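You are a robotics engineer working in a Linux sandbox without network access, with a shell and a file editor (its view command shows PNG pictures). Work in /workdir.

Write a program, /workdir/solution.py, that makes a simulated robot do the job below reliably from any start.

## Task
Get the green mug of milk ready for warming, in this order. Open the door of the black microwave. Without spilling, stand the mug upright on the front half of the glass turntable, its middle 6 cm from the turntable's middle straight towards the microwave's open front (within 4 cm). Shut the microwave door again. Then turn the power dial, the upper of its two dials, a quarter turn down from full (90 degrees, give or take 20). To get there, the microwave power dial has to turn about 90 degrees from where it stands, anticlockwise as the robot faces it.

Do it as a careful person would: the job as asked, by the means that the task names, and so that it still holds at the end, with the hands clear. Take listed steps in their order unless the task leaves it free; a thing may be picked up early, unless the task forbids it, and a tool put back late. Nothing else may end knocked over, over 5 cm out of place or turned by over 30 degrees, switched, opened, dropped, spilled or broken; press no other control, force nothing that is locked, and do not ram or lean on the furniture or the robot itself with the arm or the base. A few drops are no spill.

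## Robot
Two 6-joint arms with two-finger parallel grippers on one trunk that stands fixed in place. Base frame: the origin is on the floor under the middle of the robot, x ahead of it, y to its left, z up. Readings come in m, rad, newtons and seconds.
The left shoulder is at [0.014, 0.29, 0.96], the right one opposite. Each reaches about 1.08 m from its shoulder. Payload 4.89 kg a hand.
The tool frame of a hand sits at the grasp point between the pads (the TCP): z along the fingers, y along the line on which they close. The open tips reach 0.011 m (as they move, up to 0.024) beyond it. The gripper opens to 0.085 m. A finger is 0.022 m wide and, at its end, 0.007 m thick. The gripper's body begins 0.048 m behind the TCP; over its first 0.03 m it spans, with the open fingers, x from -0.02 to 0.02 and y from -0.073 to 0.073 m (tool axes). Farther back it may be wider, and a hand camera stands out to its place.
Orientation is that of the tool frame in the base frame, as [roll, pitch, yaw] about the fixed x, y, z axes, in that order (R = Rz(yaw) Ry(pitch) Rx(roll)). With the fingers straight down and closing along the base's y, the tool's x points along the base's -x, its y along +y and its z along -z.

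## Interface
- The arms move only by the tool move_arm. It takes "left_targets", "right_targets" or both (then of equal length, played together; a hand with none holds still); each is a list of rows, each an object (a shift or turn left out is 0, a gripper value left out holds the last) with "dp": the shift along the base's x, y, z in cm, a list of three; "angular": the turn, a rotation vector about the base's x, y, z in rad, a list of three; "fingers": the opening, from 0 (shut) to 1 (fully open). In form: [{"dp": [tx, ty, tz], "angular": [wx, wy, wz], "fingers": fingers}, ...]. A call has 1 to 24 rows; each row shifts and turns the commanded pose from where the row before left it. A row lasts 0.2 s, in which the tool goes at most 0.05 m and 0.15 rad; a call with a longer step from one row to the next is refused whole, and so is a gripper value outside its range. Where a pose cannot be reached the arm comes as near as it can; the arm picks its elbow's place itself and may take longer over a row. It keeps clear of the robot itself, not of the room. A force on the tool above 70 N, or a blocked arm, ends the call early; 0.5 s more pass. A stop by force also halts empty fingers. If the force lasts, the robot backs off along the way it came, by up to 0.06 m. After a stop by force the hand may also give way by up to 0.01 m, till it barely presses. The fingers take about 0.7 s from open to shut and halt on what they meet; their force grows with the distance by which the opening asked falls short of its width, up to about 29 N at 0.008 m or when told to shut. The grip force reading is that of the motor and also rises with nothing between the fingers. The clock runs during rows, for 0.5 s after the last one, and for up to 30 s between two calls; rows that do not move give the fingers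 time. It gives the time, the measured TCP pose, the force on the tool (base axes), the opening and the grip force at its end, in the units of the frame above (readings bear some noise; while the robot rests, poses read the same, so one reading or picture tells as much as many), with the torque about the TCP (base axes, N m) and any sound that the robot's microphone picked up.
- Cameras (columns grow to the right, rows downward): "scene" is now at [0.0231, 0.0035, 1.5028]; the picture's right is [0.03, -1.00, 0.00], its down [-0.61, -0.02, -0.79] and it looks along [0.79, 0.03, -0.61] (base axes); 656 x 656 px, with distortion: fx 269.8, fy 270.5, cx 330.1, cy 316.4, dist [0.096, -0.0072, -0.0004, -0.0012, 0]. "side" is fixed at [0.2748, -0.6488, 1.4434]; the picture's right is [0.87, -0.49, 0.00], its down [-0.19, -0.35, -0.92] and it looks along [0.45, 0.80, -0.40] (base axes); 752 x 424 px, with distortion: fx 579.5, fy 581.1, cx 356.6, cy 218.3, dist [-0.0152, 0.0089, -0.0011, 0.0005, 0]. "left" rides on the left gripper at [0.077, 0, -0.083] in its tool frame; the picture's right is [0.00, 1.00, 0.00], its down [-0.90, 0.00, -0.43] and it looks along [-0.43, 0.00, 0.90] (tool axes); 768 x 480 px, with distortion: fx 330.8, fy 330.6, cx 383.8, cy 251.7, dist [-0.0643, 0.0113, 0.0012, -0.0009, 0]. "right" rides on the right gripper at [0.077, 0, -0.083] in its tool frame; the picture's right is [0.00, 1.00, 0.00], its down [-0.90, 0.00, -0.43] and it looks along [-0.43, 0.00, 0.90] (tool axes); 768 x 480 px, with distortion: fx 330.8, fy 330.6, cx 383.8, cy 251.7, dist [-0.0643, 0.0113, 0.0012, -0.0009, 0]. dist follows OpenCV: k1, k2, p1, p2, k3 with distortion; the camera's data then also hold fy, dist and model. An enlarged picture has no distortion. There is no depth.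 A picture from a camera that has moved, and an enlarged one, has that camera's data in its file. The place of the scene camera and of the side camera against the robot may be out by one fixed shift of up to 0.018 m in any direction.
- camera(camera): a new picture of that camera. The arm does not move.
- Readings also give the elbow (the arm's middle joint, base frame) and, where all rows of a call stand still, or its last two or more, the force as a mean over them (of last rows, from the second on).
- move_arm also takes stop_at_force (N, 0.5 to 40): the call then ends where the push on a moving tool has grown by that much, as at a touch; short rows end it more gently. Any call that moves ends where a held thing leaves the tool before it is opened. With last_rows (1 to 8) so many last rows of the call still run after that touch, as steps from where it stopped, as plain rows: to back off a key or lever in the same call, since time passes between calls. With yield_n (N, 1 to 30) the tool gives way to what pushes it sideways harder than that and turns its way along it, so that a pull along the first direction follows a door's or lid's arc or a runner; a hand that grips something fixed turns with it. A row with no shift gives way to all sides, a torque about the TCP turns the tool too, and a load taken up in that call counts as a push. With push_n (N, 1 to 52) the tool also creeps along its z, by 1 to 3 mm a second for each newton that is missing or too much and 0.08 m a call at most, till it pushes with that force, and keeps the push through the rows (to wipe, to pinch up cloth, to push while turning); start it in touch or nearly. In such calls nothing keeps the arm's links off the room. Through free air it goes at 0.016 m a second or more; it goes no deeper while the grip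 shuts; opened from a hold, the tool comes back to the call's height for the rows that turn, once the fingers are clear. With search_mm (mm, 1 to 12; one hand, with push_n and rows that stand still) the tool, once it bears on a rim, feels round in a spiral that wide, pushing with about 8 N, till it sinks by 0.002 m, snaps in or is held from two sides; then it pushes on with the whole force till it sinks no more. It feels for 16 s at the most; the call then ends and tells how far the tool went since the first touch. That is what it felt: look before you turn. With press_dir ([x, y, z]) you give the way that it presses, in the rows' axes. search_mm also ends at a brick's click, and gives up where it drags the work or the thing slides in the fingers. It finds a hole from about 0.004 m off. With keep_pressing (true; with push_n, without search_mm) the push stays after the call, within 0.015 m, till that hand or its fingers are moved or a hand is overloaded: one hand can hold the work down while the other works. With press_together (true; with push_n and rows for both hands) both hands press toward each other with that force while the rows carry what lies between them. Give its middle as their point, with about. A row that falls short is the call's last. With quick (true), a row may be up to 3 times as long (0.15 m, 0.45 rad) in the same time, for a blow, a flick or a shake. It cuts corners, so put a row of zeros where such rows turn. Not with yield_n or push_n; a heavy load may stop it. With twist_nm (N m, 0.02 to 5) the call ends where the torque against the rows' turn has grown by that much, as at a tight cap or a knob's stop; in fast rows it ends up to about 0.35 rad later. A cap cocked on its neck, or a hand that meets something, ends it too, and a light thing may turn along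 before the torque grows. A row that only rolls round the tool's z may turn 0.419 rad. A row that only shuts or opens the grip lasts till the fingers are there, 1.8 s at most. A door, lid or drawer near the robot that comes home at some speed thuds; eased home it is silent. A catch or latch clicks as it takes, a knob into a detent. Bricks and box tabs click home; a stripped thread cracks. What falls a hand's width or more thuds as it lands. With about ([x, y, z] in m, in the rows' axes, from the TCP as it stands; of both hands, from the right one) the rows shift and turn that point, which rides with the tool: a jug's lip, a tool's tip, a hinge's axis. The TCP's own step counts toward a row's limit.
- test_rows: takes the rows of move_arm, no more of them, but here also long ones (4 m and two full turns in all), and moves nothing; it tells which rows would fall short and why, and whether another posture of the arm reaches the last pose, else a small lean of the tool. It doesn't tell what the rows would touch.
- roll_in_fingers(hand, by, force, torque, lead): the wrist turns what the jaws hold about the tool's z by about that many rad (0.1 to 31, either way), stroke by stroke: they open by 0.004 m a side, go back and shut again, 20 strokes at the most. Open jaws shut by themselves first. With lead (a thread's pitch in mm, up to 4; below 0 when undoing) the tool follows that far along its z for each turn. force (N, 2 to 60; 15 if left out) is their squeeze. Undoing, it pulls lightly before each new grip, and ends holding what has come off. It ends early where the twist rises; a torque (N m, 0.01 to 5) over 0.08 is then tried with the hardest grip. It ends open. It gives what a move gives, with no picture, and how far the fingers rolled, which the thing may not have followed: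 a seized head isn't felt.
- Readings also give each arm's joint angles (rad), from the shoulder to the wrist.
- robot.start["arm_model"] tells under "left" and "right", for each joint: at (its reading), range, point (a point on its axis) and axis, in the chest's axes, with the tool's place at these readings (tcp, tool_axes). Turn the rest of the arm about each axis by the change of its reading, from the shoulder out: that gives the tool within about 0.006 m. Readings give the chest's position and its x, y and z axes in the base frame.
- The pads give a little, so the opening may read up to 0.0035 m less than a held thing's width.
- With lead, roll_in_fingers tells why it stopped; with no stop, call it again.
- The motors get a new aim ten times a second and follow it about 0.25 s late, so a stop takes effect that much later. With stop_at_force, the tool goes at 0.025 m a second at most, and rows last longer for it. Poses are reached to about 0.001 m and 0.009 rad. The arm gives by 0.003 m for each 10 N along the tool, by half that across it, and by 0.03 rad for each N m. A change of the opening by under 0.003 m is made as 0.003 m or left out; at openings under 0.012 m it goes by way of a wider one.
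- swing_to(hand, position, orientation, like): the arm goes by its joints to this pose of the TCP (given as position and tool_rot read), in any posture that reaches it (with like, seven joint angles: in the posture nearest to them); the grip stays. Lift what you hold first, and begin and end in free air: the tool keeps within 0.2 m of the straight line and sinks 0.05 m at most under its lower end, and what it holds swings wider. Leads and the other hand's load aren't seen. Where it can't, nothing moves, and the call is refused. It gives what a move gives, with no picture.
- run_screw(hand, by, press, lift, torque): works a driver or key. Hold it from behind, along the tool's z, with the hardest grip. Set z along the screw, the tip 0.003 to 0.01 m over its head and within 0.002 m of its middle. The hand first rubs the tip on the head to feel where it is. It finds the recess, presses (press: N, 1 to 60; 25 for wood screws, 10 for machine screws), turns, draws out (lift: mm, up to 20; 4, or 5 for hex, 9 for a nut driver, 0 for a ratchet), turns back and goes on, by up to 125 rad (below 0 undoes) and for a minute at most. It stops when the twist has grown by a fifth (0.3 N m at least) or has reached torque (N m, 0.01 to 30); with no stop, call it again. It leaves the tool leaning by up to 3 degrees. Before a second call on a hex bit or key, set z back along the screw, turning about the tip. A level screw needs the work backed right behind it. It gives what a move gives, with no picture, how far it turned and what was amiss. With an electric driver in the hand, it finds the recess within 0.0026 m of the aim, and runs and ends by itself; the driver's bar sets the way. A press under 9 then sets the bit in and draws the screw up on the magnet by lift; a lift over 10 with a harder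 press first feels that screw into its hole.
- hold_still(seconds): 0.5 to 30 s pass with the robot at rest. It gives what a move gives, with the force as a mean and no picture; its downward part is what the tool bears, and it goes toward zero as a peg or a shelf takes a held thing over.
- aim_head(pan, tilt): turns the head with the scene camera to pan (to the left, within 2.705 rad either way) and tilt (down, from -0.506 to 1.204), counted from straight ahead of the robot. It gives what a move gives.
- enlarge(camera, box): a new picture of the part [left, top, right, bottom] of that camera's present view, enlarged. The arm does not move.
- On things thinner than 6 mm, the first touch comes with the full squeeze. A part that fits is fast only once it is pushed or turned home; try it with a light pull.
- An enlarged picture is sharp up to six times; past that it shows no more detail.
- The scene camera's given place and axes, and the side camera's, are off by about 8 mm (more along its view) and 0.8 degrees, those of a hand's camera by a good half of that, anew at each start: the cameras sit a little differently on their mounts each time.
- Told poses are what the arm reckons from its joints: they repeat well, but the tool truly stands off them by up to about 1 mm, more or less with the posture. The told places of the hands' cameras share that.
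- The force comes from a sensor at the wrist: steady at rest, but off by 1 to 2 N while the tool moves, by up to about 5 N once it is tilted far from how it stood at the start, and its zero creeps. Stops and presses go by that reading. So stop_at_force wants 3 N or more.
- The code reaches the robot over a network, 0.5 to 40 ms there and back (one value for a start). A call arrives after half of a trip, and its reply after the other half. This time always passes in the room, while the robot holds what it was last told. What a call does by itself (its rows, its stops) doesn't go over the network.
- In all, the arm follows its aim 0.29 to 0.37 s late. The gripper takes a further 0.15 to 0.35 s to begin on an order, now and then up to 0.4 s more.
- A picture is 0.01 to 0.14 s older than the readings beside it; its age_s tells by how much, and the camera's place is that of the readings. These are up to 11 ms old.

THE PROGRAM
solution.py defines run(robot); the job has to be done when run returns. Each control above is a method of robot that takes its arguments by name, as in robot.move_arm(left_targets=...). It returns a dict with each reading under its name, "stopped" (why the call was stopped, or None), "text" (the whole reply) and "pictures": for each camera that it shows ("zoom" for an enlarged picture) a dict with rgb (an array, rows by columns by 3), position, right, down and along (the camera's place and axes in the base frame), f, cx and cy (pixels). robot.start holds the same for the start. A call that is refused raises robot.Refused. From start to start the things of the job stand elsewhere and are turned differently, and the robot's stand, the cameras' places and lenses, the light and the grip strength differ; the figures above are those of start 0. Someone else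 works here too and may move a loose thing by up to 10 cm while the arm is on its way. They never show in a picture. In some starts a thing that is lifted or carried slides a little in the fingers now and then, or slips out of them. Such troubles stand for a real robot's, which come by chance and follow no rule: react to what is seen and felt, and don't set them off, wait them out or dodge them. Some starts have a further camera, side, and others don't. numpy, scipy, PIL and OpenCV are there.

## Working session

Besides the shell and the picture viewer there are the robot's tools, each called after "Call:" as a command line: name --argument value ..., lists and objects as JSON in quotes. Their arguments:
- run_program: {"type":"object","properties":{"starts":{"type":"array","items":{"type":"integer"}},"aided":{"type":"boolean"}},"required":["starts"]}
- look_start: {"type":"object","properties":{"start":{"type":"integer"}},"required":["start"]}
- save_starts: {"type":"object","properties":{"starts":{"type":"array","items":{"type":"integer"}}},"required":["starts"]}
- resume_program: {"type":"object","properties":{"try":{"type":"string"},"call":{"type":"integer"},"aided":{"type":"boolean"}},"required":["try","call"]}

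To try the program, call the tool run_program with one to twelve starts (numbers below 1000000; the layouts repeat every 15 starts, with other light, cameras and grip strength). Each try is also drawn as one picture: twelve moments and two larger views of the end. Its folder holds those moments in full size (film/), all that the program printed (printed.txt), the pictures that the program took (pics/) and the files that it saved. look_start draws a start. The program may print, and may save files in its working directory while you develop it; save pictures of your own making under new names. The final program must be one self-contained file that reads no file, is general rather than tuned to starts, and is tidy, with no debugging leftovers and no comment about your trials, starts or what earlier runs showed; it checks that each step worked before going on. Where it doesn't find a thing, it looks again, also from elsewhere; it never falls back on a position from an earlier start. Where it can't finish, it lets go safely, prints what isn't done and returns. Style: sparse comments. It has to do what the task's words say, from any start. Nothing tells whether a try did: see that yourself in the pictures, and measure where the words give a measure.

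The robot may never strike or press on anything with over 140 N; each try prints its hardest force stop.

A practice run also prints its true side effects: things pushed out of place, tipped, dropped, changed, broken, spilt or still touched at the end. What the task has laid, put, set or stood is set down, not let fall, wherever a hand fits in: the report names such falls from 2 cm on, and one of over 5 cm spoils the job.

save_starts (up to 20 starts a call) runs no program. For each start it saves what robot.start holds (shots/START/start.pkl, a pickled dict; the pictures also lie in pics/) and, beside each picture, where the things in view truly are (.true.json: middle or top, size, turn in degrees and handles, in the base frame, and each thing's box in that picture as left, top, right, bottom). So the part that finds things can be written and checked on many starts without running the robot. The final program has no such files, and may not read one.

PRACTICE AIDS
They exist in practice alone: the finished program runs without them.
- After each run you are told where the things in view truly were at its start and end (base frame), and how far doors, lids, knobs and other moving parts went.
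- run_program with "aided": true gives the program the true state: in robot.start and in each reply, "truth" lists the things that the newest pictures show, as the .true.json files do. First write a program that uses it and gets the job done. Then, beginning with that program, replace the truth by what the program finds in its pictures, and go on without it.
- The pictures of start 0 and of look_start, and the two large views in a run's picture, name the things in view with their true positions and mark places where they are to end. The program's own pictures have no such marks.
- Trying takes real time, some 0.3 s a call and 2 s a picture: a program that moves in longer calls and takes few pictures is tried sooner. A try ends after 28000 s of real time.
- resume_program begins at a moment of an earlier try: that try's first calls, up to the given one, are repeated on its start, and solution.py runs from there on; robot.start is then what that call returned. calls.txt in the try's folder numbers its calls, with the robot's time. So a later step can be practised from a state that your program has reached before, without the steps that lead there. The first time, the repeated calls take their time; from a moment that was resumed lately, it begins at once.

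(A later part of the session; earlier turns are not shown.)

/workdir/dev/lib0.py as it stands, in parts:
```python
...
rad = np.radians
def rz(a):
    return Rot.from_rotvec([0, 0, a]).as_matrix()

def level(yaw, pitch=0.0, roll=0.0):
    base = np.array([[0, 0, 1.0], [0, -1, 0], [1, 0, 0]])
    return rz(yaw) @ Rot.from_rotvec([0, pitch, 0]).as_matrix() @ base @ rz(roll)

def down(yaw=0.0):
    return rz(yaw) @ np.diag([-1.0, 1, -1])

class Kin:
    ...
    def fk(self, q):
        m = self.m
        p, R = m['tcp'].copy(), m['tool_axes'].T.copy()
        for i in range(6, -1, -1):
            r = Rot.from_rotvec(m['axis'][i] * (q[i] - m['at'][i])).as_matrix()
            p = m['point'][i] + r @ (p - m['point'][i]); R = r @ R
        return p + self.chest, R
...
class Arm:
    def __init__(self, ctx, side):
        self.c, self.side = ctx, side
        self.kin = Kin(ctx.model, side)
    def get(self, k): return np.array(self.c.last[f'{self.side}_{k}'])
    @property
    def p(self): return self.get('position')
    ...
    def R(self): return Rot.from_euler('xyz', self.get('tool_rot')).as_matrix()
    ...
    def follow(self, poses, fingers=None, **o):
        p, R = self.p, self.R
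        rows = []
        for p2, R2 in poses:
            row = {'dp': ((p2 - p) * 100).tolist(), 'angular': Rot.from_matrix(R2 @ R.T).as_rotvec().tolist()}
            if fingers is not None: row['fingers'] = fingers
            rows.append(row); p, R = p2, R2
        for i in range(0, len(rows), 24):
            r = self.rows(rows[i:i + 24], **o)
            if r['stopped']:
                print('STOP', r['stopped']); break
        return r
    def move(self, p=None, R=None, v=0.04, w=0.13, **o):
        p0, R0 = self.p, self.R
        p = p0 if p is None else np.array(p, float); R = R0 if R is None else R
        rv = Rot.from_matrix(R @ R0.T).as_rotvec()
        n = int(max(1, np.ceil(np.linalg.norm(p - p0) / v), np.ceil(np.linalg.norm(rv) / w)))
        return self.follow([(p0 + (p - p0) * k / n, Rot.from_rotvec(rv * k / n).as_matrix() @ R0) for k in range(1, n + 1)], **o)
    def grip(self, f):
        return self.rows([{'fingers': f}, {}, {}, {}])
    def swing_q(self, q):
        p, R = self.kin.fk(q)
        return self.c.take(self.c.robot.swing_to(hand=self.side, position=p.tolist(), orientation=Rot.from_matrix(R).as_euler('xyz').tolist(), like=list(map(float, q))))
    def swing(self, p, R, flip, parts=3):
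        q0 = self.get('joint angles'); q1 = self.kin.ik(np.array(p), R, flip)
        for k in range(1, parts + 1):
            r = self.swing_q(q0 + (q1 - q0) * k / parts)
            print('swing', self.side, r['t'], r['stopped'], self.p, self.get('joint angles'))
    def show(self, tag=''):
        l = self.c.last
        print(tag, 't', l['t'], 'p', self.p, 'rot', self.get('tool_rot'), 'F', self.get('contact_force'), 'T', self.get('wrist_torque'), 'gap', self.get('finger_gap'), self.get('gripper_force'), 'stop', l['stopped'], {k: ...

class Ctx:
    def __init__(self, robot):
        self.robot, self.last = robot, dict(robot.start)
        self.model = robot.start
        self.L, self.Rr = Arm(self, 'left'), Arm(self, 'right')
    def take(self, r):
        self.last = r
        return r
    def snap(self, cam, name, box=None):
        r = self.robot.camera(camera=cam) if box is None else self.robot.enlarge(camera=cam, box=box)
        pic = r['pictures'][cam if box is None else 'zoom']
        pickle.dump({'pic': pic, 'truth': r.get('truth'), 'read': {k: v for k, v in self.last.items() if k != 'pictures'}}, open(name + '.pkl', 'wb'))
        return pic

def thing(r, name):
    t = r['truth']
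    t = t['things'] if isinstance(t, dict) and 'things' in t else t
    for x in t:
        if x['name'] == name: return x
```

View /tmp/a.png

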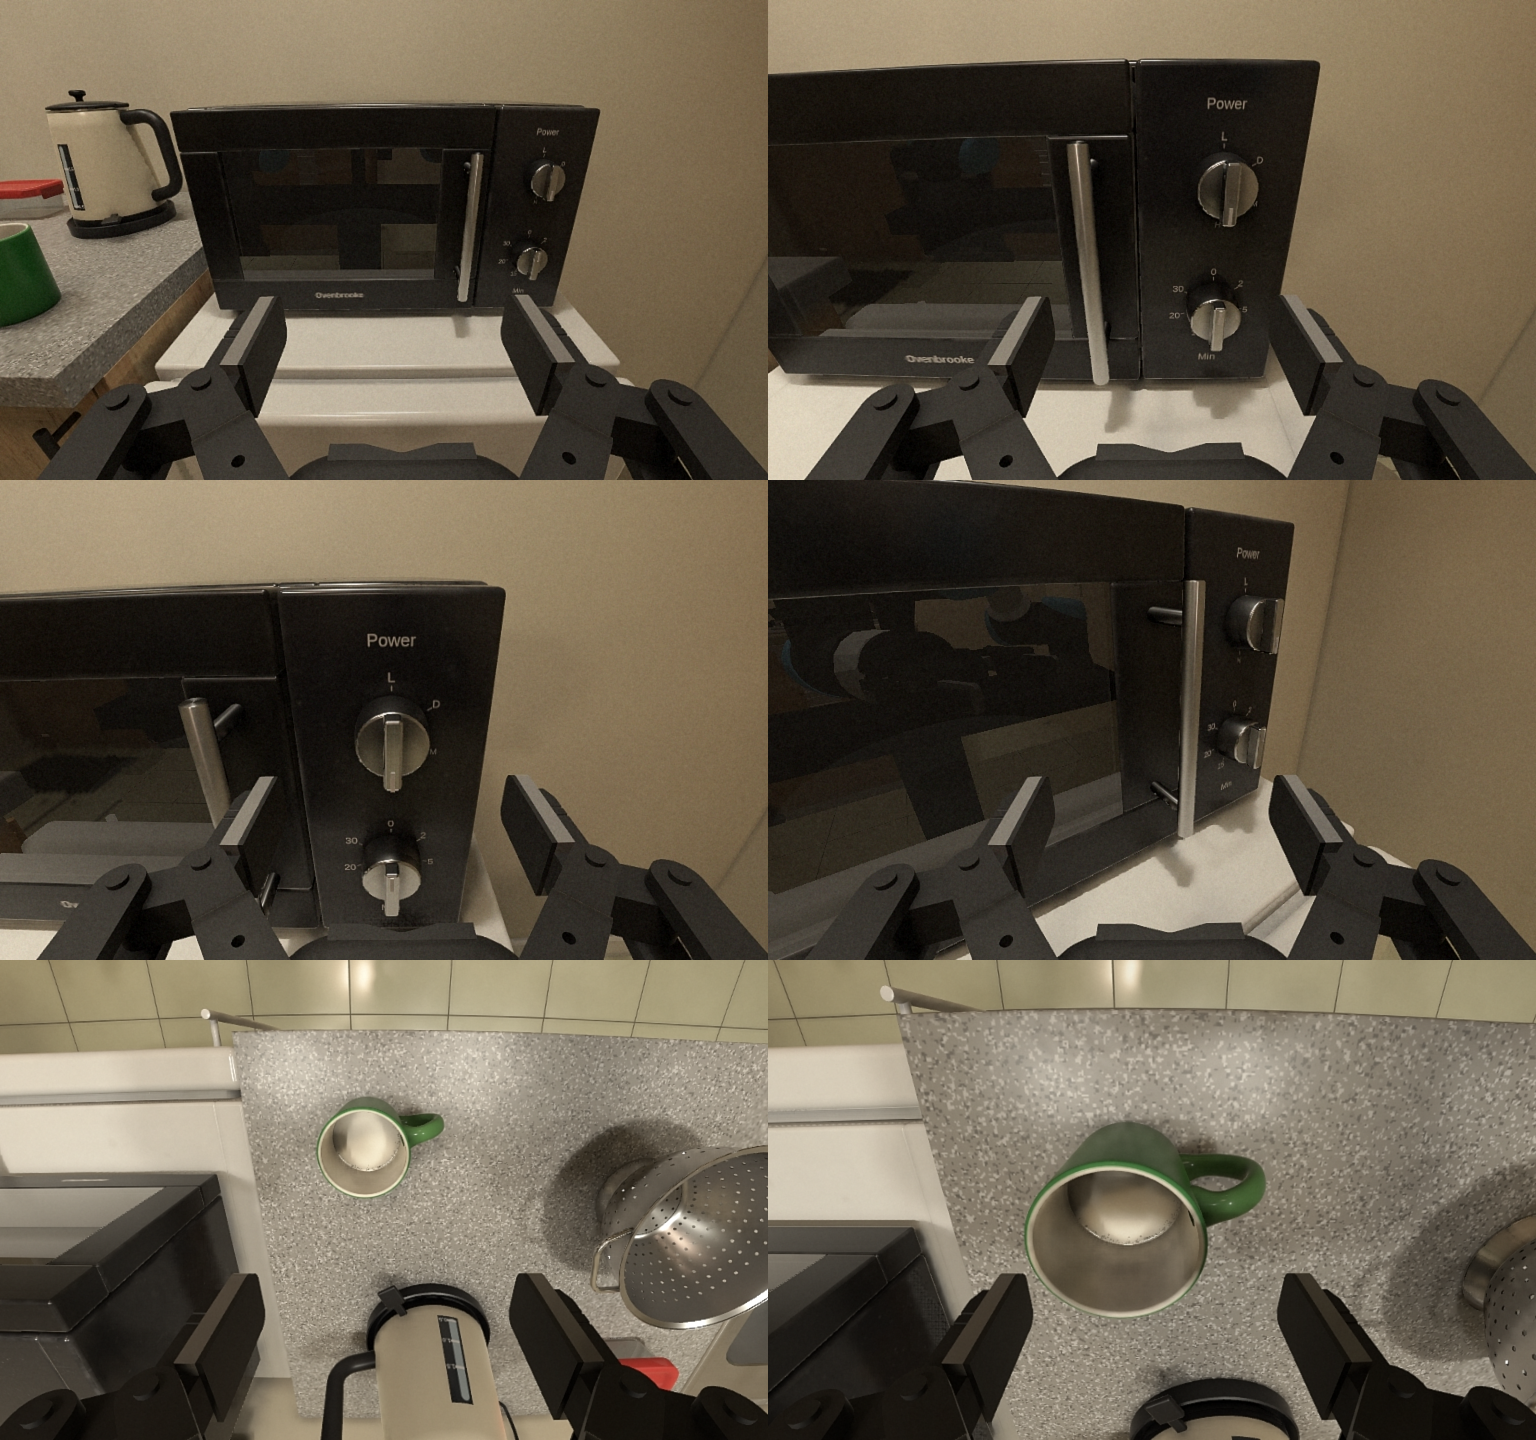

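View /tmp/b.png

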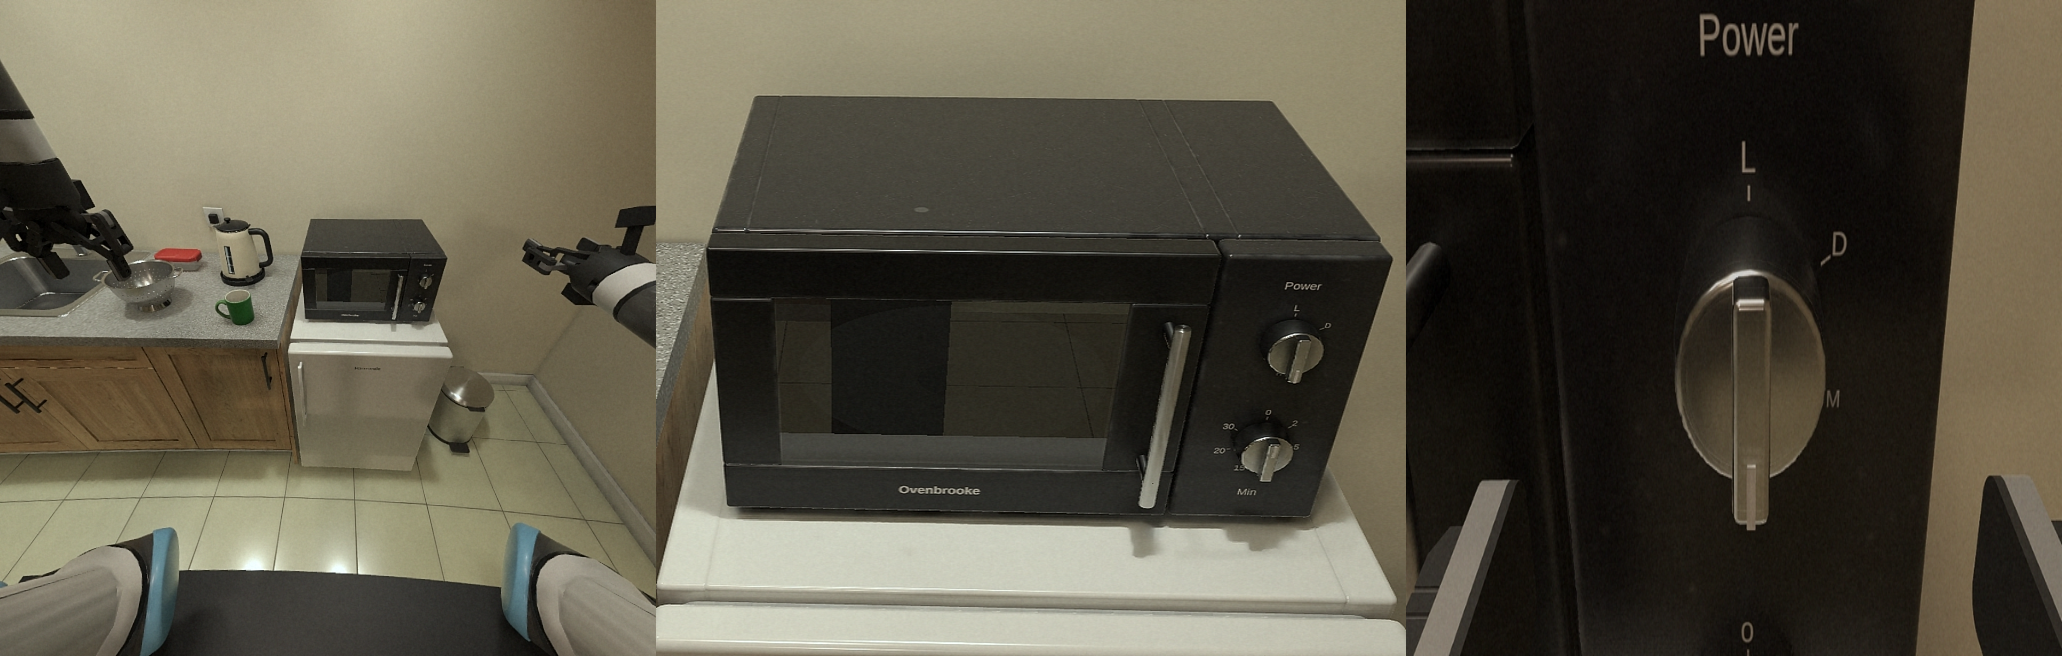

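```bash
cd /workdir/dev; cat > cam0.py <<'E'
import numpy as np, cv2, pickle
class Cam:
    def __init__(s,p):
        s.rgb=p['rgb']; s.o=np.array(p['position']); s.A=np.array([p['right'],p['down'],p['along']])
        s.K=np.array([[p['f'],0,p['cx']],[0,p.get('fy',p['f']),p['cy']],[0,0,1.]]); s.d=np.array(p.get('dist',np.zeros(5)),float)
    def rays(s,px):
        n=cv2.undistortPointsIter(np.array(px,float).reshape(-1,1,2),s.K,s.d,None,None,(3,30,1e-6)).reshape(-1,2)
        return np.c_[n,np.ones(len(n))]@s.A
    def hit(s,px,ax,v):
        r=s.rays(px); return s.o+r*((v-s.o[ax])/r[:,ax])[:,None]
    def proj(s,P):
        c=(np.array(P,float).reshape(-1,3)-s.o)@s.A.T
        return cv2.projectPoints(c,np.zeros(3),np.zeros(3),s.K,s.d)[0].reshape(-1,2)
def load(f): return Cam(pickle.load(open(f+'.pkl','rb'))['pic'])
def tri(obs):
    A=np.zeros((3,3));b=np.zeros(3)
    for c,px in obs:
        r=c.rays(px)[0];r/=np.linalg.norm(r);M=np.eye(3)-np.outer(r,r);A+=M;b+=M@c.o
    return np.linalg.solve(A,b)
np.set_printoptions(precision=4,suppress=True)
E
cat > /tmp/t.py <<'E'
import sys; sys.path.insert(0,'/workdir/dev')
from cam0 import *
D='/workdir/runs/002_start0/'
r0,r1,r2,r3,l0,l1,z=[load(D+n) for n in 'r0 r1 r2 r3 l0 l1 scene1z'.split()]
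print('front',r0.hit([(171,113),(599,109),(217,309),(554,306),(498,108)],0,0.824))
print('tr corner',tri([(r0,(599,109)),(r1,(1320-768,62)),(r2,(505,589-480)),(r3,(1294-768,523-480))]))
print('handle top',tri([(r0,(478,154)),(r1,(1078-768,143)),(r2,(191,702-480)),(r3,(1195-768,581-480))]))
print('handle bot',tri([(r0,(462,299)),(r1,(1101-768,380)),(r3,(1185-768,833-480))]))
print('dial face',tri([(r0,(549,181)),(r1,(1229-768,191)),(r2,(392,745-480)),(r3,(1266-768,625-480))]))
print('rib top',tri([(r1,(1235-768,166)),(r2,(393,721-480)),(r3,(1279-768,600-480))]))
print('rib bot',tri([(r1,(1229-768,226)),(r2,(393,791-480)),(r3,(1274-768,654-480))]))
print('dial w',r2.hit([(355,265),(430,265),(385,265),(401,265)],0,0.80))
print('post',tri([(r2,(235,712-480)),(r3,(1150-768,611-480))]),tri([(r1,(1110-768,328)),(r3,(1156-768,788-480))]))
print('top',z.hit(np.array([(755-656,97),(1273-656,102),(708-656,250),(1391-656,258)])*[656/750,1],2,1.117))
print('counter',l0.hit([(234,71),(700,80),(297,455)],2,0.91))
print('fridge',l0.hit([(230,88),(10,92)],2,0.85))
print('mug',l0.hit([(317,192),(411,192),(364,236),(443,168)],2,1.005),l1.hit([(1024-768,275),(1208-768,275),(1116-768,357)],2,1.005))
print('kettle',l0.hit([(430,323),(385,328)],2,0.93))
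E
python3 /tmp/t.py; cat ../runs/002_start0/calls.txt | head -12 | cut -c1-200; ls ../runs/002_start0/film
```

```text
front [[ 0.824   0.119   1.1129]
 [ 0.824  -0.3208  1.1184]
 [ 0.824   0.1216  0.8698]
 [ 0.824  -0.3264  0.8758]
 [ 0.824  -0.215   1.1164]]
tr corner [ 0.8285 -0.3265  1.1163]
handle top [ 0.7909 -0.1933  1.0743]
handle bot [ 0.7877 -0.1936  0.9112]
dial face [ 0.8055 -0.2758  1.0459]
rib top [ 0.7966 -0.2763  1.0624]
rib bot [ 0.7952 -0.2765  1.027 ]
dial w [[ 0.8    -0.2597  1.0503]
 [ 0.8    -0.2937  1.0504]
 [ 0.8    -0.2733  1.0503]
 [ 0.8    -0.2806  1.0503]]
post [ 0.828  -0.1937  1.0557] [ 0.8271 -0.1976  0.9261]
top [[ 1.2132  0.1248  1.117 ]
 [ 1.2122 -0.3486  1.117 ]
 [ 0.8422  0.1247  1.117 ]
 [ 0.8427 -0.3433  1.117 ]]
counter [[0.6516 0.1986 0.91  ]
 [0.6525 0.6861 0.91  ]
 [1.2657 0.1931 0.91  ]]
fridge [[ 0.6657  0.1661  0.85  ]
 [ 0.6607 -0.1185  0.85  ]]
mug [[0.7531 0.2933 1.005 ]
 [0.7531 0.3741 1.005 ]
 [0.7941 0.3328 1.005 ]
 [0.7325 0.4002 1.005 ]] [[0.7512 0.293  1.005 ]
 [0.751  0.3744 1.005 ]
 [0.7984 0.3317 1.005 ]]
kettle [[0.9496 0.412  0.93  ]
 [0.9577 0.3526 0.93  ]]
1 2.1 s move_arm
2 4.1 s move_arm
3 4.1 s camera
4 6.4 s swing_to
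5 8.7 s swing_to
6 8.8 s camera
7 8.8 s enlarge
8 11.4 s move_arm
9 11.4 s camera
10 13.3 s move_arm
11 13.3 s camera
12 14.3 s move_arm
00_0s.png
01_4s.png
02_4s.png
03_9s.png
04_14s.png
05_14s.png
06_22s.png
07_22s.png
08_29s.png
09_36s.png
10_36s.png
11_37s.png
```

View /workdir/runs/002_start0/film.png

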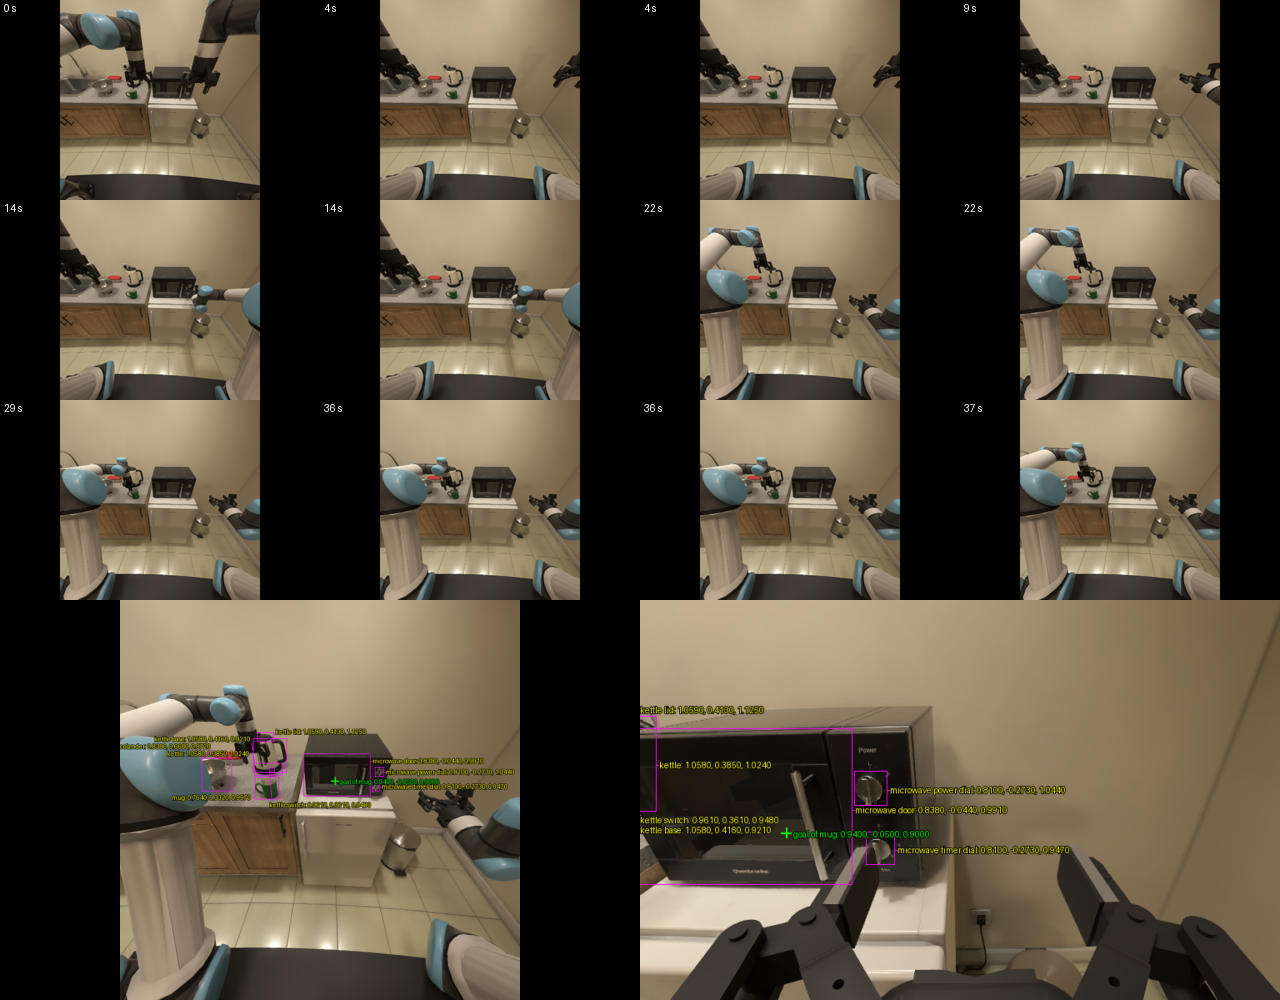

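```bash
cd /workdir/dev; cat > e2.py <<'E'

def run(robot):
    np.set_printoptions(precision=4, suppress=True)
    c = Ctx(robot); L, R = c.L, c.Rr
    H = np.array(thing(robot.start, 'microwave door')['pivot']) * [1, 1, 0]
    def mug():
        m = thing(robot.camera(camera='side'), 'mug') or thing(robot.camera(camera='left'), 'mug')
        a = rad(m['yaw']); p = np.array(m['centre']) - 0.019 * np.array([np.cos(a), np.sin(a), 0]); p[2] = 0
        print('mug', p, m)
        return p, a
    L.move([0.42, 0.45, 1.27], down())
    R.move([0.42, -0.40, 1.27], down())
    R.swing([0.55, -0.40, 1.27], level(0), True, 2)
    M, a = mug()
    d = (rad(30) - a + np.pi) % (2 * np.pi) - np.pi
    g = min((g for g in rad(np.arange(-70, 71, 5)) if abs(np.sin(a - g)) < 0.75), key=lambda g: abs(g) + 2 * max(0, abs(g + d) - 2.2))
    print('g', g, 'd', d)
    L.move(M + [0, 0, 1.2], down(g))
    L.move(M + [0, 0, 1.04], down(g)); c.snap('left', 'l0')
    M, a = mug()
    L.move(M + [0, 0, 1.03], down(g))
    L.move(M + [0, 0, 0.975], down(g), stop_at_force=5); L.show('down')
    L.grip(0); L.show('grip')
    L.move(L.p + [0, 0, 0.015], v=0.005); L.show('lift'); c.snap('left', 'l1')
    S = H + [-0.112, 0.13, 0]
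    L.move(S + [0, 0, 0.99], v=0.015); L.move(None, down(g + d / 2)); L.move(None, down(g + d)); L.show('turned')
    L.move(L.p - [0, 0, 0.024], v=0.001, stop_at_force=4); L.show('set')
    L.grip(1); L.move(L.p + [0, 0, 0.07], v=0.02); c.snap('left', 'l2')
    M, a = mug()
    L.move(L.p + [0, 0, 0.1], down((g + d) / 2))
    L.move([0.42, 0.5, 1.25], down())
    y = rad(30); f = rz(y)[:, 0]
    R.move(H + [-0.26, -0.2, 1.05], level(y)); R.show()
    R.move(M - 0.09 * f + [0, 0, 0.97], level(y)); R.show('pre'); c.snap('right', 'r0')
    M, a = mug()
    R.move(M - 0.04 * f + [0, 0, 0.97], level(y))
    R.move(M + 0.003 * f + [0, 0, 0.97], level(y), stop_at_force=5); R.show('at')
    R.grip(0); R.show('grip'); c.snap('right', 'r1')
    R.move(R.p + [0, 0, 0.015], v=0.005); R.show('lift'); mug()
    R.move(H + [-0.13, -0.1, 0.985], v=0.02); R.move(H + [-0.12, -0.5, 0.985], level(rad(20)), v=0.02); R.show('park'); c.snap('right', 'r2')
    G = H + [-0.038, -0.317, 1.02]; RG = level(rad(-25), rad(45), np.pi)
    L.move(H + [-0.25, -0.05, 1.2], RG, fingers=0.5)
    L.move(G - 0.08 * RG[:, 2], RG); L.show('pre handle'); c.snap('left', 'l3')
    G = G - 0.003 * RG[:, 2]
    L.move(G, RG, stop_at_force=6); L.show('at handle')
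    L.grip(0); L.show('grip'); c.snap('left', 'l4'); c.snap('side', 's0')
    arc = lambda t: (H + rz(-rad(t)) @ (G - H), rz(-rad(t)) @ RG)
    for t in (0.4, 0.8, 1.2, 1.6, 2, 3, 5):
        L.follow([arc(t)]); L.show(f'open {t}'); print(c.last['text'][:0], [l for l in c.last['text'].split('\n') if 'hear' in l or 'sound' in l])
    L.follow([arc(t) for t in np.arange(9, 46, 4)]); L.show('45')
    L.follow([arc(t) for t in np.arange(50, 91, 4)]); L.show('90')
    c.snap('scene', 's1'); c.snap('scene', 's1z', [280, 200, 460, 380]); c.snap('side', 's2')
    T = H + [0.18 - 0.069, -0.18, 0]
    R.move(T + [-0.2, 0, 0.98], level(0), v=0.02); R.show('front'); c.snap('right', 'r3')
    R.move(T + [-0.06, 0, 0.978], level(0), v=0.015); R.show('mouth')
    R.move(T + [0.003, 0, 0.978], level(0), v=0.005, stop_at_force=6); R.show('in'); c.snap('right', 'r4'); c.snap('side', 's3'); c.snap('scene', 's3z', [280, 200, 460, 380])
    R.move(R.p - [0, 0, 0.024], v=0.001, stop_at_force=4); R.show('set')
    R.grip(1); R.move(R.p - [0.09, 0, 0], v=0.015); R.show('out'); c.snap('right', 'r5')
    R.move(R.p - [0.12, 0, 0]); c.snap('right', 'r6'); c.snap('scene', 's4z', [280, 200, 460, 380])
    R.move(H + [-0.2, -0.55, 1.04], level(rad(15)))
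    L.follow([arc(t) for t in np.arange(86, 5, -4)]); L.show('6')
    for t in (3, 2, 1.5, 1, 0.5, 0, -0.5, -1):
        L.follow([arc(t)]); L.show(f'shut {t}'); print([l for l in c.last['text'].split('\n') if 'hear' in l or 'sound' in l])
    L.follow([arc(0)])
    L.grip(0.5); L.move(G - 0.08 * RG[:, 2], RG); L.move(H + [-0.25, -0.05, 1.2]); L.move([0.42, 0.5, 1.25], down())
    D = H + [0, -0.401, 1.044]
    R.move(D - [0.09, 0, 0], level(0), fingers=0.62); c.snap('right', 'r7')
    R.move(D - [0.028, 0, 0], level(0), stop_at_force=6); R.show('dial')
    R.grip(0); R.show('grip')
    for t in (15, 30, 45, 60, 75, 90):
        R.move(D - [0.028, 0, 0], level(0, 0, -rad(t))); R.show(f'dial {t}'); print([l for l in c.last['text'].split('\n') if 'hear' in l or 'sound' in l])
    R.grip(0.62); R.move(D - [0.09, 0, 0]); c.snap('right', 'r8'); R.move(None, level(0)); c.snap('right', 'r9')
E
cat lib0.py e2.py > ../solution.py
```

```text
(no output)
```

Call:
run_program --starts '[0]' --aided true

```text
start 0: the program ran to its end; ended at 142 s after 100 calls; force stops 0; side effects: none; picture: runs/003_start0/film.png
truly, at the start (base frame, m): microwave door middle [0.838, -0.044, 0.991], turned to 0.0 degrees (shut 0.0, open 100.0); mug middle [0.755, 0.35, 0.957], turned 107.0 degrees; microwave plate top [1.004, -0.052, 0.902], turned -90.0 degrees; microwave power dial middle [0.81, -0.273, 1.044], turned to 180.0 degrees (shut 0.0, open 180.0)
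truly, at the end (base frame, m): microwave door middle [0.838, -0.044, 0.991], turned to 0.0 degrees (shut 0.0, open 100.0); mug middle [0.955, -0.053, 0.949], turned -1.0 degrees; microwave plate top [1.004, -0.052, 0.902], turned -90.0 degrees; microwave power dial middle [0.81, -0.273, 1.044], turned to 89.4 degrees (shut 0.0, open 180.0); microwave timer dial middle [0.81, -0.273, 0.947], turned to 0.0 degrees (shut 0.0, open 300.0); microwave turntable middle [1.004, -0.052, 0.898], turned to -0.0 degrees (shut 0.0, open 90.0)
truly, parts that move: microwave door turns from 0 (shut) to 100 (open) degrees: 0 at the start, 0 to 90 on the way, 0 at the end; microwave power dial turns from 0 (shut) to 180 (open) degrees: 180 at the start, 89.4 to 180 on the way, 89.4 at the end; microwave timer dial turns from 0 (shut) to 300 (open) degrees: 0 at the start, 0 to 0 on the way, 0 at the end; kettle lid turns from 0 (shut) to 82 (open) degrees: -0 at the start, -0 to -0 on the way, -0 at the end; kettle switch turns from 0 (shut) to 14 (open) degrees: 0 at the start, 0 to 0 on the way, 0 at the end; microwave turntable turns from 0 (shut) to 90 (open) degrees: 0 at the start, 0 to 0 on the way, -0 at the end
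0.01 -0.38 -0.75] gap 0.0851 0.0 stop None {}
6 t 104.5 p [ 0.7508 -0.1821  1.0224] rot [3.14  0.78  2.599] F [-0.6  1.5 -3.2] T [-0.35 -0.1  -0.07] gap 0.0116 28.8 stop None {}
shut 3 t 105.3 p [ 0.7677 -0.1853  1.0224] rot [3.141 0.791 2.651] F [ 1.2  0.5 -2.5] T [-0.32 -0.28 -0.24] gap 0.0116 28.4 stop None {}
[]
shut 2 t 106.1 p [ 0.7717 -0.1861  1.0224] rot [-3.14   0.783  2.669] F [-4.9  3.4 -1.2] T [-0.26 -0.27 -0.25] gap 0.0116 28.8 stop None {}
[]
shut 1.5 t 107.0 p [ 0.7734 -0.1865  1.0223] rot [-3.14   0.778  2.681] F [-11.1   5.4  -1.2] T [-0.23  0.12 -0.14] gap 0.0116 28.6 stop None {}
[]
shut 1 t 107.8 p [ 0.7762 -0.187   1.0225] rot [-3.141  0.782  2.688] F [-18.1   8.5  -0.4] T [-0.04  0.15 -0.05] gap 0.0116 29.0 stop None {}
[]
shut 0.5 t 108.8 p [ 0.7819 -0.1879  1.0222] rot [3.138 0.787 2.696] F [-16.7   9.8   0.4] T [-0.11  0.01 -0.14] gap 0.0116 28.6 stop None {}
['heard: click']
shut 0 t 109.7 p [ 0.7835 -0.1881  1.0226] rot [3.142 0.787 2.705] F [-19.   10.5  -0.3] T [-0.16  0.01 -0.24] gap 0.0116 28.9 stop None {}
[]
shut -0.5 t 110.5 p [ 0.7843 -0.1883  1.0224] rot [3.14  0.78  2.709] F [-25.8  11.4  -1.1] T [-0.15  0.05 -0.07] gap 0.0116 29.0 stop None {}
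[]
shut -1 t 111.3 p [ 0.7876 -0.1895  1.0222] rot [3.141 0.782 2.724] F [-32.1  11.    0.5] T [-0.11  0.23 -0.13] gap 0.0116 28.8 stop None {}
[]
dial t 126.0 p [ 0.7961 -0.2739  1.044 ] rot [ 2.468 -1.567  0.677] F [-0.9  4.6 -1.3] T [-0.05 -0.28 -0.79] gap 0.0532 0.1 stop None {}
grip t 127.9 p [ 0.7957 -0.2727  1.044 ] rot [-2.39  -1.566 -0.747] F [-3.2  7.4 -1.2] T [-0.04 -0.34 -1.24] gap 0.0391 29.0 stop None {}
dial 15 t 129.2 p [ 0.7955 -0.2726  1.0439] rot [ 1.566 -1.309  1.58 ] F [-3.8  6.7 -1. ] T [-0.02 -0.2  -0.33] gap 0.0391 29.0 stop None {}
[]
dial 30 t 130.4 p [ 0.7954 -0.2724  1.0439] rot [ 1.571 -1.047  1.571] F [-6.4  9.  -0.9] T [-0.01 -0.31 -0.56] gap 0.0391 28.3 stop None {}
[]
dial 45 t 131.7 p [ 0.7954 -0.2724  1.0438] rot [ 1.567 -0.785  1.574] F [-5.9 10.  -2. ] T [-0.04 -0.26 -0.53] gap 0.0391 28.7 stop None {}
[]
dial 60 t 132.9 p [ 0.7954 -0.2723  1.0437] rot [ 1.569 -0.525  1.573] F [-8.8 12.  -1.5] T [-0.03 -0.59 -0.82] gap 0.0391 28.2 stop None {}
['heard: click']
dial 75 t 134.1 p [ 0.7955 -0.2724  1.0437] rot [ 1.571 -0.264  1.578] F [-7.8 14.8 -1.6] T [-0.02 -0.67 -0.86] gap 0.0391 28.6 stop None {}
[]
dial 90 t 135.3 p [ 0.7956 -0.2724  1.0436] rot [1.573 0.001 1.571] F [-10.4  13.1  -1.9] T [-0.02  0.07 -0.53] gap 0.0391 28.5 stop None {}
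[]
```

```bash
cd /workdir/runs/003_start0; grep -v '^\[\]' printed.txt | head -42 | sed -e "s/{'name.*//" -e 's/rot \[[^]]*\]//' -e 's/stop None {}//' | cut -c1-170; cat > /workdir/dev/mont.py <<'E'
import sys,pickle,cv2,numpy as np
def mont(ims,cols,w,out,h=None):
    h=h or int(w*0.625)
    t=[]
    for im in ims:
        s=min(w/im.shape[1],h/im.shape[0]); r=cv2.resize(im,None,fx=s,fy=s,interpolation=cv2.INTER_AREA if s<1 else cv2.INTER_CUBIC)[:h,:w]
        if r.ndim==2: r=np.dstack([r]*3)
        c=np.zeros((h,w,3),np.uint8); c[:r.shape[0],:r.shape[1]]=r; t.append(c)
    while len(t)%cols: t.append(np.zeros((h,w,3),np.uint8))
    cv2.imwrite(out,np.vstack([np.hstack(t[i:i+cols]) for i in range(0,len(t),cols)])[...,::-1])
if __name__=='__main__':
    L=lambda n: cv2.imread(n)[...,::-1] if n.endswith('png') else pickle.load(open(n+'.pkl','rb'))['pic']['rgb']
    mont([L(n) for n in sys.argv[3:]],int(sys.argv[1]),int(sys.argv[2]),'/tmp/a.png')
E
python3 /workdir/dev/mont.py 4 490 l0 l1 r0 r1 l3 l4 s1z r3 r4 s3 r5 r6 s4z r7 r8 r9
```

```text
swing right 6.6 None [ 0.4423 -0.1832  1.3317] [-0.408 -0.374  0.     1.721  0.562  0.239 -0.164]
swing right 8.9 None [ 0.55   -0.4     1.2698] [-0.49  -0.442  0.     1.946 -0.066 -1.08  -0.002]
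mug [0.7606 0.3318 0.    ] 
g -0.4363323129985824 d -1.3439035240356336
mug [0.7606 0.3318 0.    ] 
down t 16.9 p [0.7605 0.3319 0.9747]  F [0.1 0.4 0.2] T [-0.05  0.02  0.  ] gap 0.0851 0.1 
grip t 18.8 p [0.7606 0.3321 0.9751]  F [-0.4 -0.7  0. ] T [ 0.01 -0.08 -0.03] gap 0.0775 28.5 
lift t 20.2 p [0.7604 0.332  0.9895]  F [ 0.1  0.4 -4.7] T [-0.08 -0.01  0.  ] gap 0.0775 28.6 
turned t 25.7 p [0.7123 0.2578 0.9903]  F [-0.5  0.9 -5. ] T [-0.15 -0.05 -0.01] gap 0.0775 28.7 
STOP stopped in row 19 (left hand): the force on the tool changed by as much as was asked; the commanded pose now lies on the row's line, as far along as the tool got
set t 29.9 p [0.7121 0.258  0.9753]  F [-0.1  0.7 -2.2] T [-0.11 -0.05  0.02] gap 0.0775 28.8 stop stopped in row 19 (left hand): the force on the tool changed by as much
mug [0.7105 0.2585 0.    ] 
 t 40.8 p [ 0.564  -0.0719  1.0495]  F [ 0.6  3.7 -2.3] T [ 0.15 -0.37 -0.53] gap 0.0851 0.0 
pre t 43.1 p [0.6326 0.2136 0.9703]  F [-0.2  3.1 -3.1] T [ 0.21 -0.47 -0.51] gap 0.0851 0.0 
mug [0.7105 0.2585 0.    ] 
at t 46.5 p [0.7135 0.2599 0.9703]  F [-1.3  4.2 -2.9] T [ 0.18 -0.46 -0.75] gap 0.0851 0.1 
grip t 48.3 p [0.7131 0.2602 0.9703]  F [-1.8  3.6 -2.6] T [ 0.16 -0.45 -0.7 ] gap 0.0768 29.3 
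lift t 49.8 p [0.713  0.26   0.9851]  F [ 0.2  4.4 -7. ] T [ 0.2  -0.45 -0.67] gap 0.0768 28.1 
mug [0.7114 0.2578 0.    ] 
park t 57.7 p [ 0.7048 -0.3725  0.9849]  F [ 0.1  4.4 -6.3] T [ 0.1  -0.37 -0.73] gap 0.0771 28.7 
pre handle t 62.9 p [ 0.736  -0.1648  1.0764]  F [ 0.   0.8 -1.9] T [-0.19 -0.12 -0.11] gap 0.0424 0.1 
at handle t 66.6 p [ 0.7837 -0.1876  1.0221]  F [ 0.3  0.6 -2. ] T [-0.16 -0.09 -0.09] gap 0.0424 0.1 
grip t 68.7 p [ 0.7839 -0.1877  1.0219]  F [-0.8  1.3 -1.6] T [-0.1  -0.14 -0.03] gap 0.0116 28.8 
open 0.4 t 69.5 p [ 0.7836 -0.1877  1.0218]  F [ 4.8 -0.8 -1.7] T [-0.03 -0.24 -0.04] gap 0.0116 29.3 
 []
open 0.8 t 70.4 p [ 0.7832 -0.1877  1.0218]  F [13.4 -2.4 -1.1] T [-0.38 -0.32 -0.02] gap 0.0116 29.0 
 []
open 1.2 t 71.3 p [ 0.7712 -0.1861  1.0219]  F [-4.4  4.1 -2.6] T [-0.21 -0.25 -0.13] gap 0.0116 29.1 
 []
open 1.6 t 72.1 p [ 0.7729 -0.1863  1.022 ]  F [-12.1   7.9  -2.7] T [-0.14 -0.08 -0.01] gap 0.0116 28.9 
 []
open 2 t 73.0 p [ 0.7731 -0.1863  1.0219]  F [-13.    8.3  -3.1] T [0.   0.02 0.  ] gap 0.0116 28.8 
 []
open 3 t 73.8 p [ 0.7706 -0.1861  1.0221]  F [-2.2  6.9 -2.2] T [-0.09 -0.01  0.02] gap 0.0116 28.8 
 []
open 5 t 74.6 p [ 0.758  -0.1835  1.022 ]  F [ 1.3  4.8 -2.3] T [-0.04 -0.28 -0.12] gap 0.0116 28.3 
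 []
45 t 77.2 p [ 0.573  -0.0684  1.0221]  F [ 5.6  4.5 -2.4] T [-0.51  0.03 -0.38] gap 0.0116 27.9 
90 t 80.1 p [0.5072 0.1672 1.0226]  F [ 7.   1.2 -3.1] T [-0.53  0.32 -0.17] gap 0.0116 29.0 
front t 84.2 p [ 0.7353 -0.0513  0.9793]  F [-0.1  4.1 -6.7] T [-0.03 -0.47 -0.69] gap 0.0771 28.2 
mouth t 86.8 p [ 0.8756 -0.0522  0.9786]  F [-1.4  4.1 -6. ] T [-0.03 -0.36 -0.72] gap 0.0771 29.0 
in t 90.0 p [ 0.938  -0.0521  0.9788]  F [-0.7  4.3 -5.9] T [-0.03 -0.34 -0.74] gap 0.0771 28.5 
```

View /tmp/a.png

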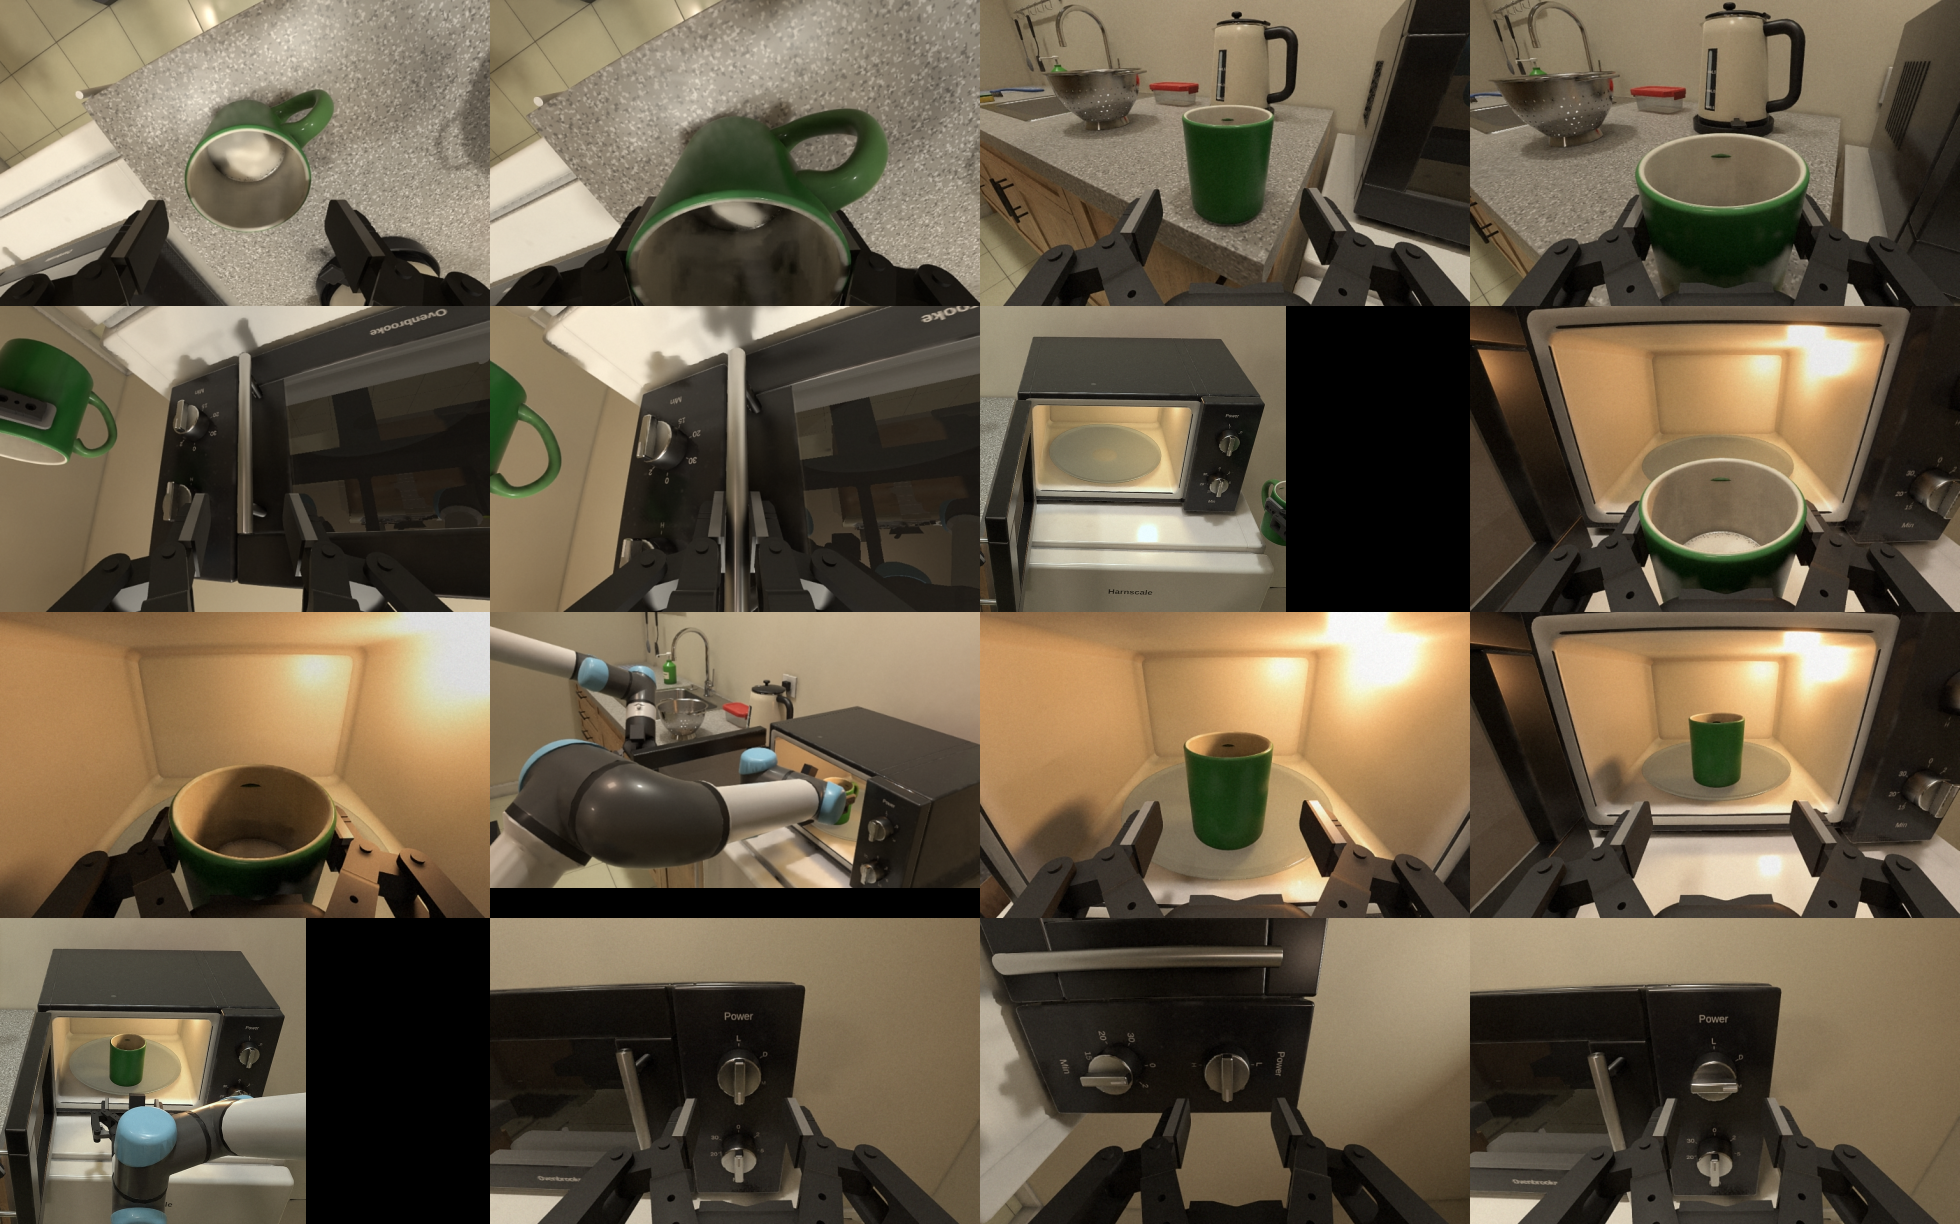

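```bash
cd /workdir/dev; python3 - <<'E'
s=open('lib0.py').read()
s=s.replace("""        self.kin = Kin(ctx.model, side)
""","""        self.kin = Kin(ctx.model, side)
        self.cmd = None
""")
s=s.replace("""        p, R = self.p, self.R
        rows = []""","""        p, R = self.cmd or (self.p, self.R)
        rows = []""")
s=s.replace("""                print('STOP', r['stopped']); break
        return r""","""                print('STOP', r['stopped'][:110]); break
        self.cmd = None if r['stopped'] else (p, R)
        return r""")
s=s.replace("""        p0, R0 = self.p, self.R
        p = p0""","""        p0, R0 = self.cmd or (self.p, self.R)
        p = p0""")
s=s.replace("""        p, R = self.kin.fk(q)
""","""        p, R = self.kin.fk(q); self.cmd = None
""")
s=s.replace("""        self.last = r
""","""        self.last = r
        extra = [l for l in r['text'].split('\\n') if not l.startswith(('left', 'right', 'chest', 'head ', 't:'))]
        if extra: print('   >>', r['t'], [e[:150] for e in extra])
""")
s=s.replace("'rot', self.get('tool_rot'), ","").replace(", 'stop', l['stopped'], {k: v for k, v in l.items() if 'sound' in k}","")
s+='''
import builtins
def print(*a):
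    with open('log.txt', 'a') as f: builtins.print(*a, file=f)
'''
open('lib0.py','w').write(s)
e=open('e2.py').read()
e=e.replace("""    L.move([0.42, 0.45, 1.27], down())
    R.move([0.42, -0.40, 1.27], down())
    R.swing([0.55, -0.40, 1.27], level(0), True, 2)
    M, a = mug()
""","""    L.move([0.36, 0.47, 1.27], level(0, rad(125), np.pi)); c.snap('left', 'cl')
    R.move([0.36, -0.47, 1.27], level(0, rad(125), np.pi)); c.snap('right', 'cr')
    L.move([0.33, 0.55, 1.27], down())
    R.move([0.36, -0.55, 1.27], down())
    R.swing([0.45, -0.62, 1.27], level(0), True, 2)
    c.take(robot.aim_head(pan=0.1, tilt=0.6))
    pic = c.snap('scene', 'scene')
    def box(P, r):
        v = np.array([pic['right'], pic['down'], pic['along']]) @ (P - pic['position'])
        u, w, h = pic['cx'] + pic['f'] * v[0] / v[2], pic['cy'] + pic['f'] * v[1] / v[2], pic['f'] * r / v[2]
        return [int(u - h), int(w - h), int(u + h), int(w + h)]
    BX = box(H + [0.08, -0.226, 1.0], 0.33)
    c.snap('scene', 'scenez', BX)
    M, a = mug()
    c.snap('scene', 'mugz', box(M + [0, 0, 0.96], 0.25))
    R.move(H + [-0.27, -0.23, 1.05], level(0)); R.show('A'); c.snap('right', 'ra')
    R.move(H + [-0.12, -0.36, 1.02], level(0)); c.snap('right', 'rb')
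    R.move(H + [-0.22, -0.36, 1.05], level(rad(20)))
    L.move(M + [-0.12, -0.04, 1.2], down()); L.show('high'); c.snap('left', 'lh')
    M, a = mug()
""")
e=e.replace("    L.move(M + [0, 0, 1.2], down(g))\n","    L.move(M + [-0.02, 0, 1.1], down(g))\n")
e=e.replace("[280, 200, 460, 380]","BX")
e=e.replace("thing(robot.camera(camera='side'), 'mug') or thing(robot.camera(camera='left'), 'mug')","thing(robot.camera(camera='scene'), 'mug') or thing(robot.camera(camera='left'), 'mug') or thing(robot.camera(camera='right'), 'mug')")
e=e.replace("print('mug', p, m)","print('mug', c.last['t'], p, m['yaw'], m['tilt'], m['foot_top_z'])")
e=e.replace("; c.snap('side', 's0')","").replace("; c.snap('side', 's2')","").replace("c.snap('scene', 's1'); ","").replace("; c.snap('scene', 's3z', BX)","")
import re
e=re.sub(r"; print\((c.last\['text'\]\[:0\], )?\[l for l in c.last.*","",e)
e=e.replace("(0.4, 0.8, 1.2, 1.6, 2, 3, 5)","(0.4, 0.8, 1.2, 1.6, 2, 2.5, 3, 5)").replace("0.5, 0, -0.5, -1)","0.5, 0, -0.5, -1, -1.5)")
open('e3.py','w').write(e)
E
cat lib0.py e3.py > ../solution.py
```

```text
(no output)
```

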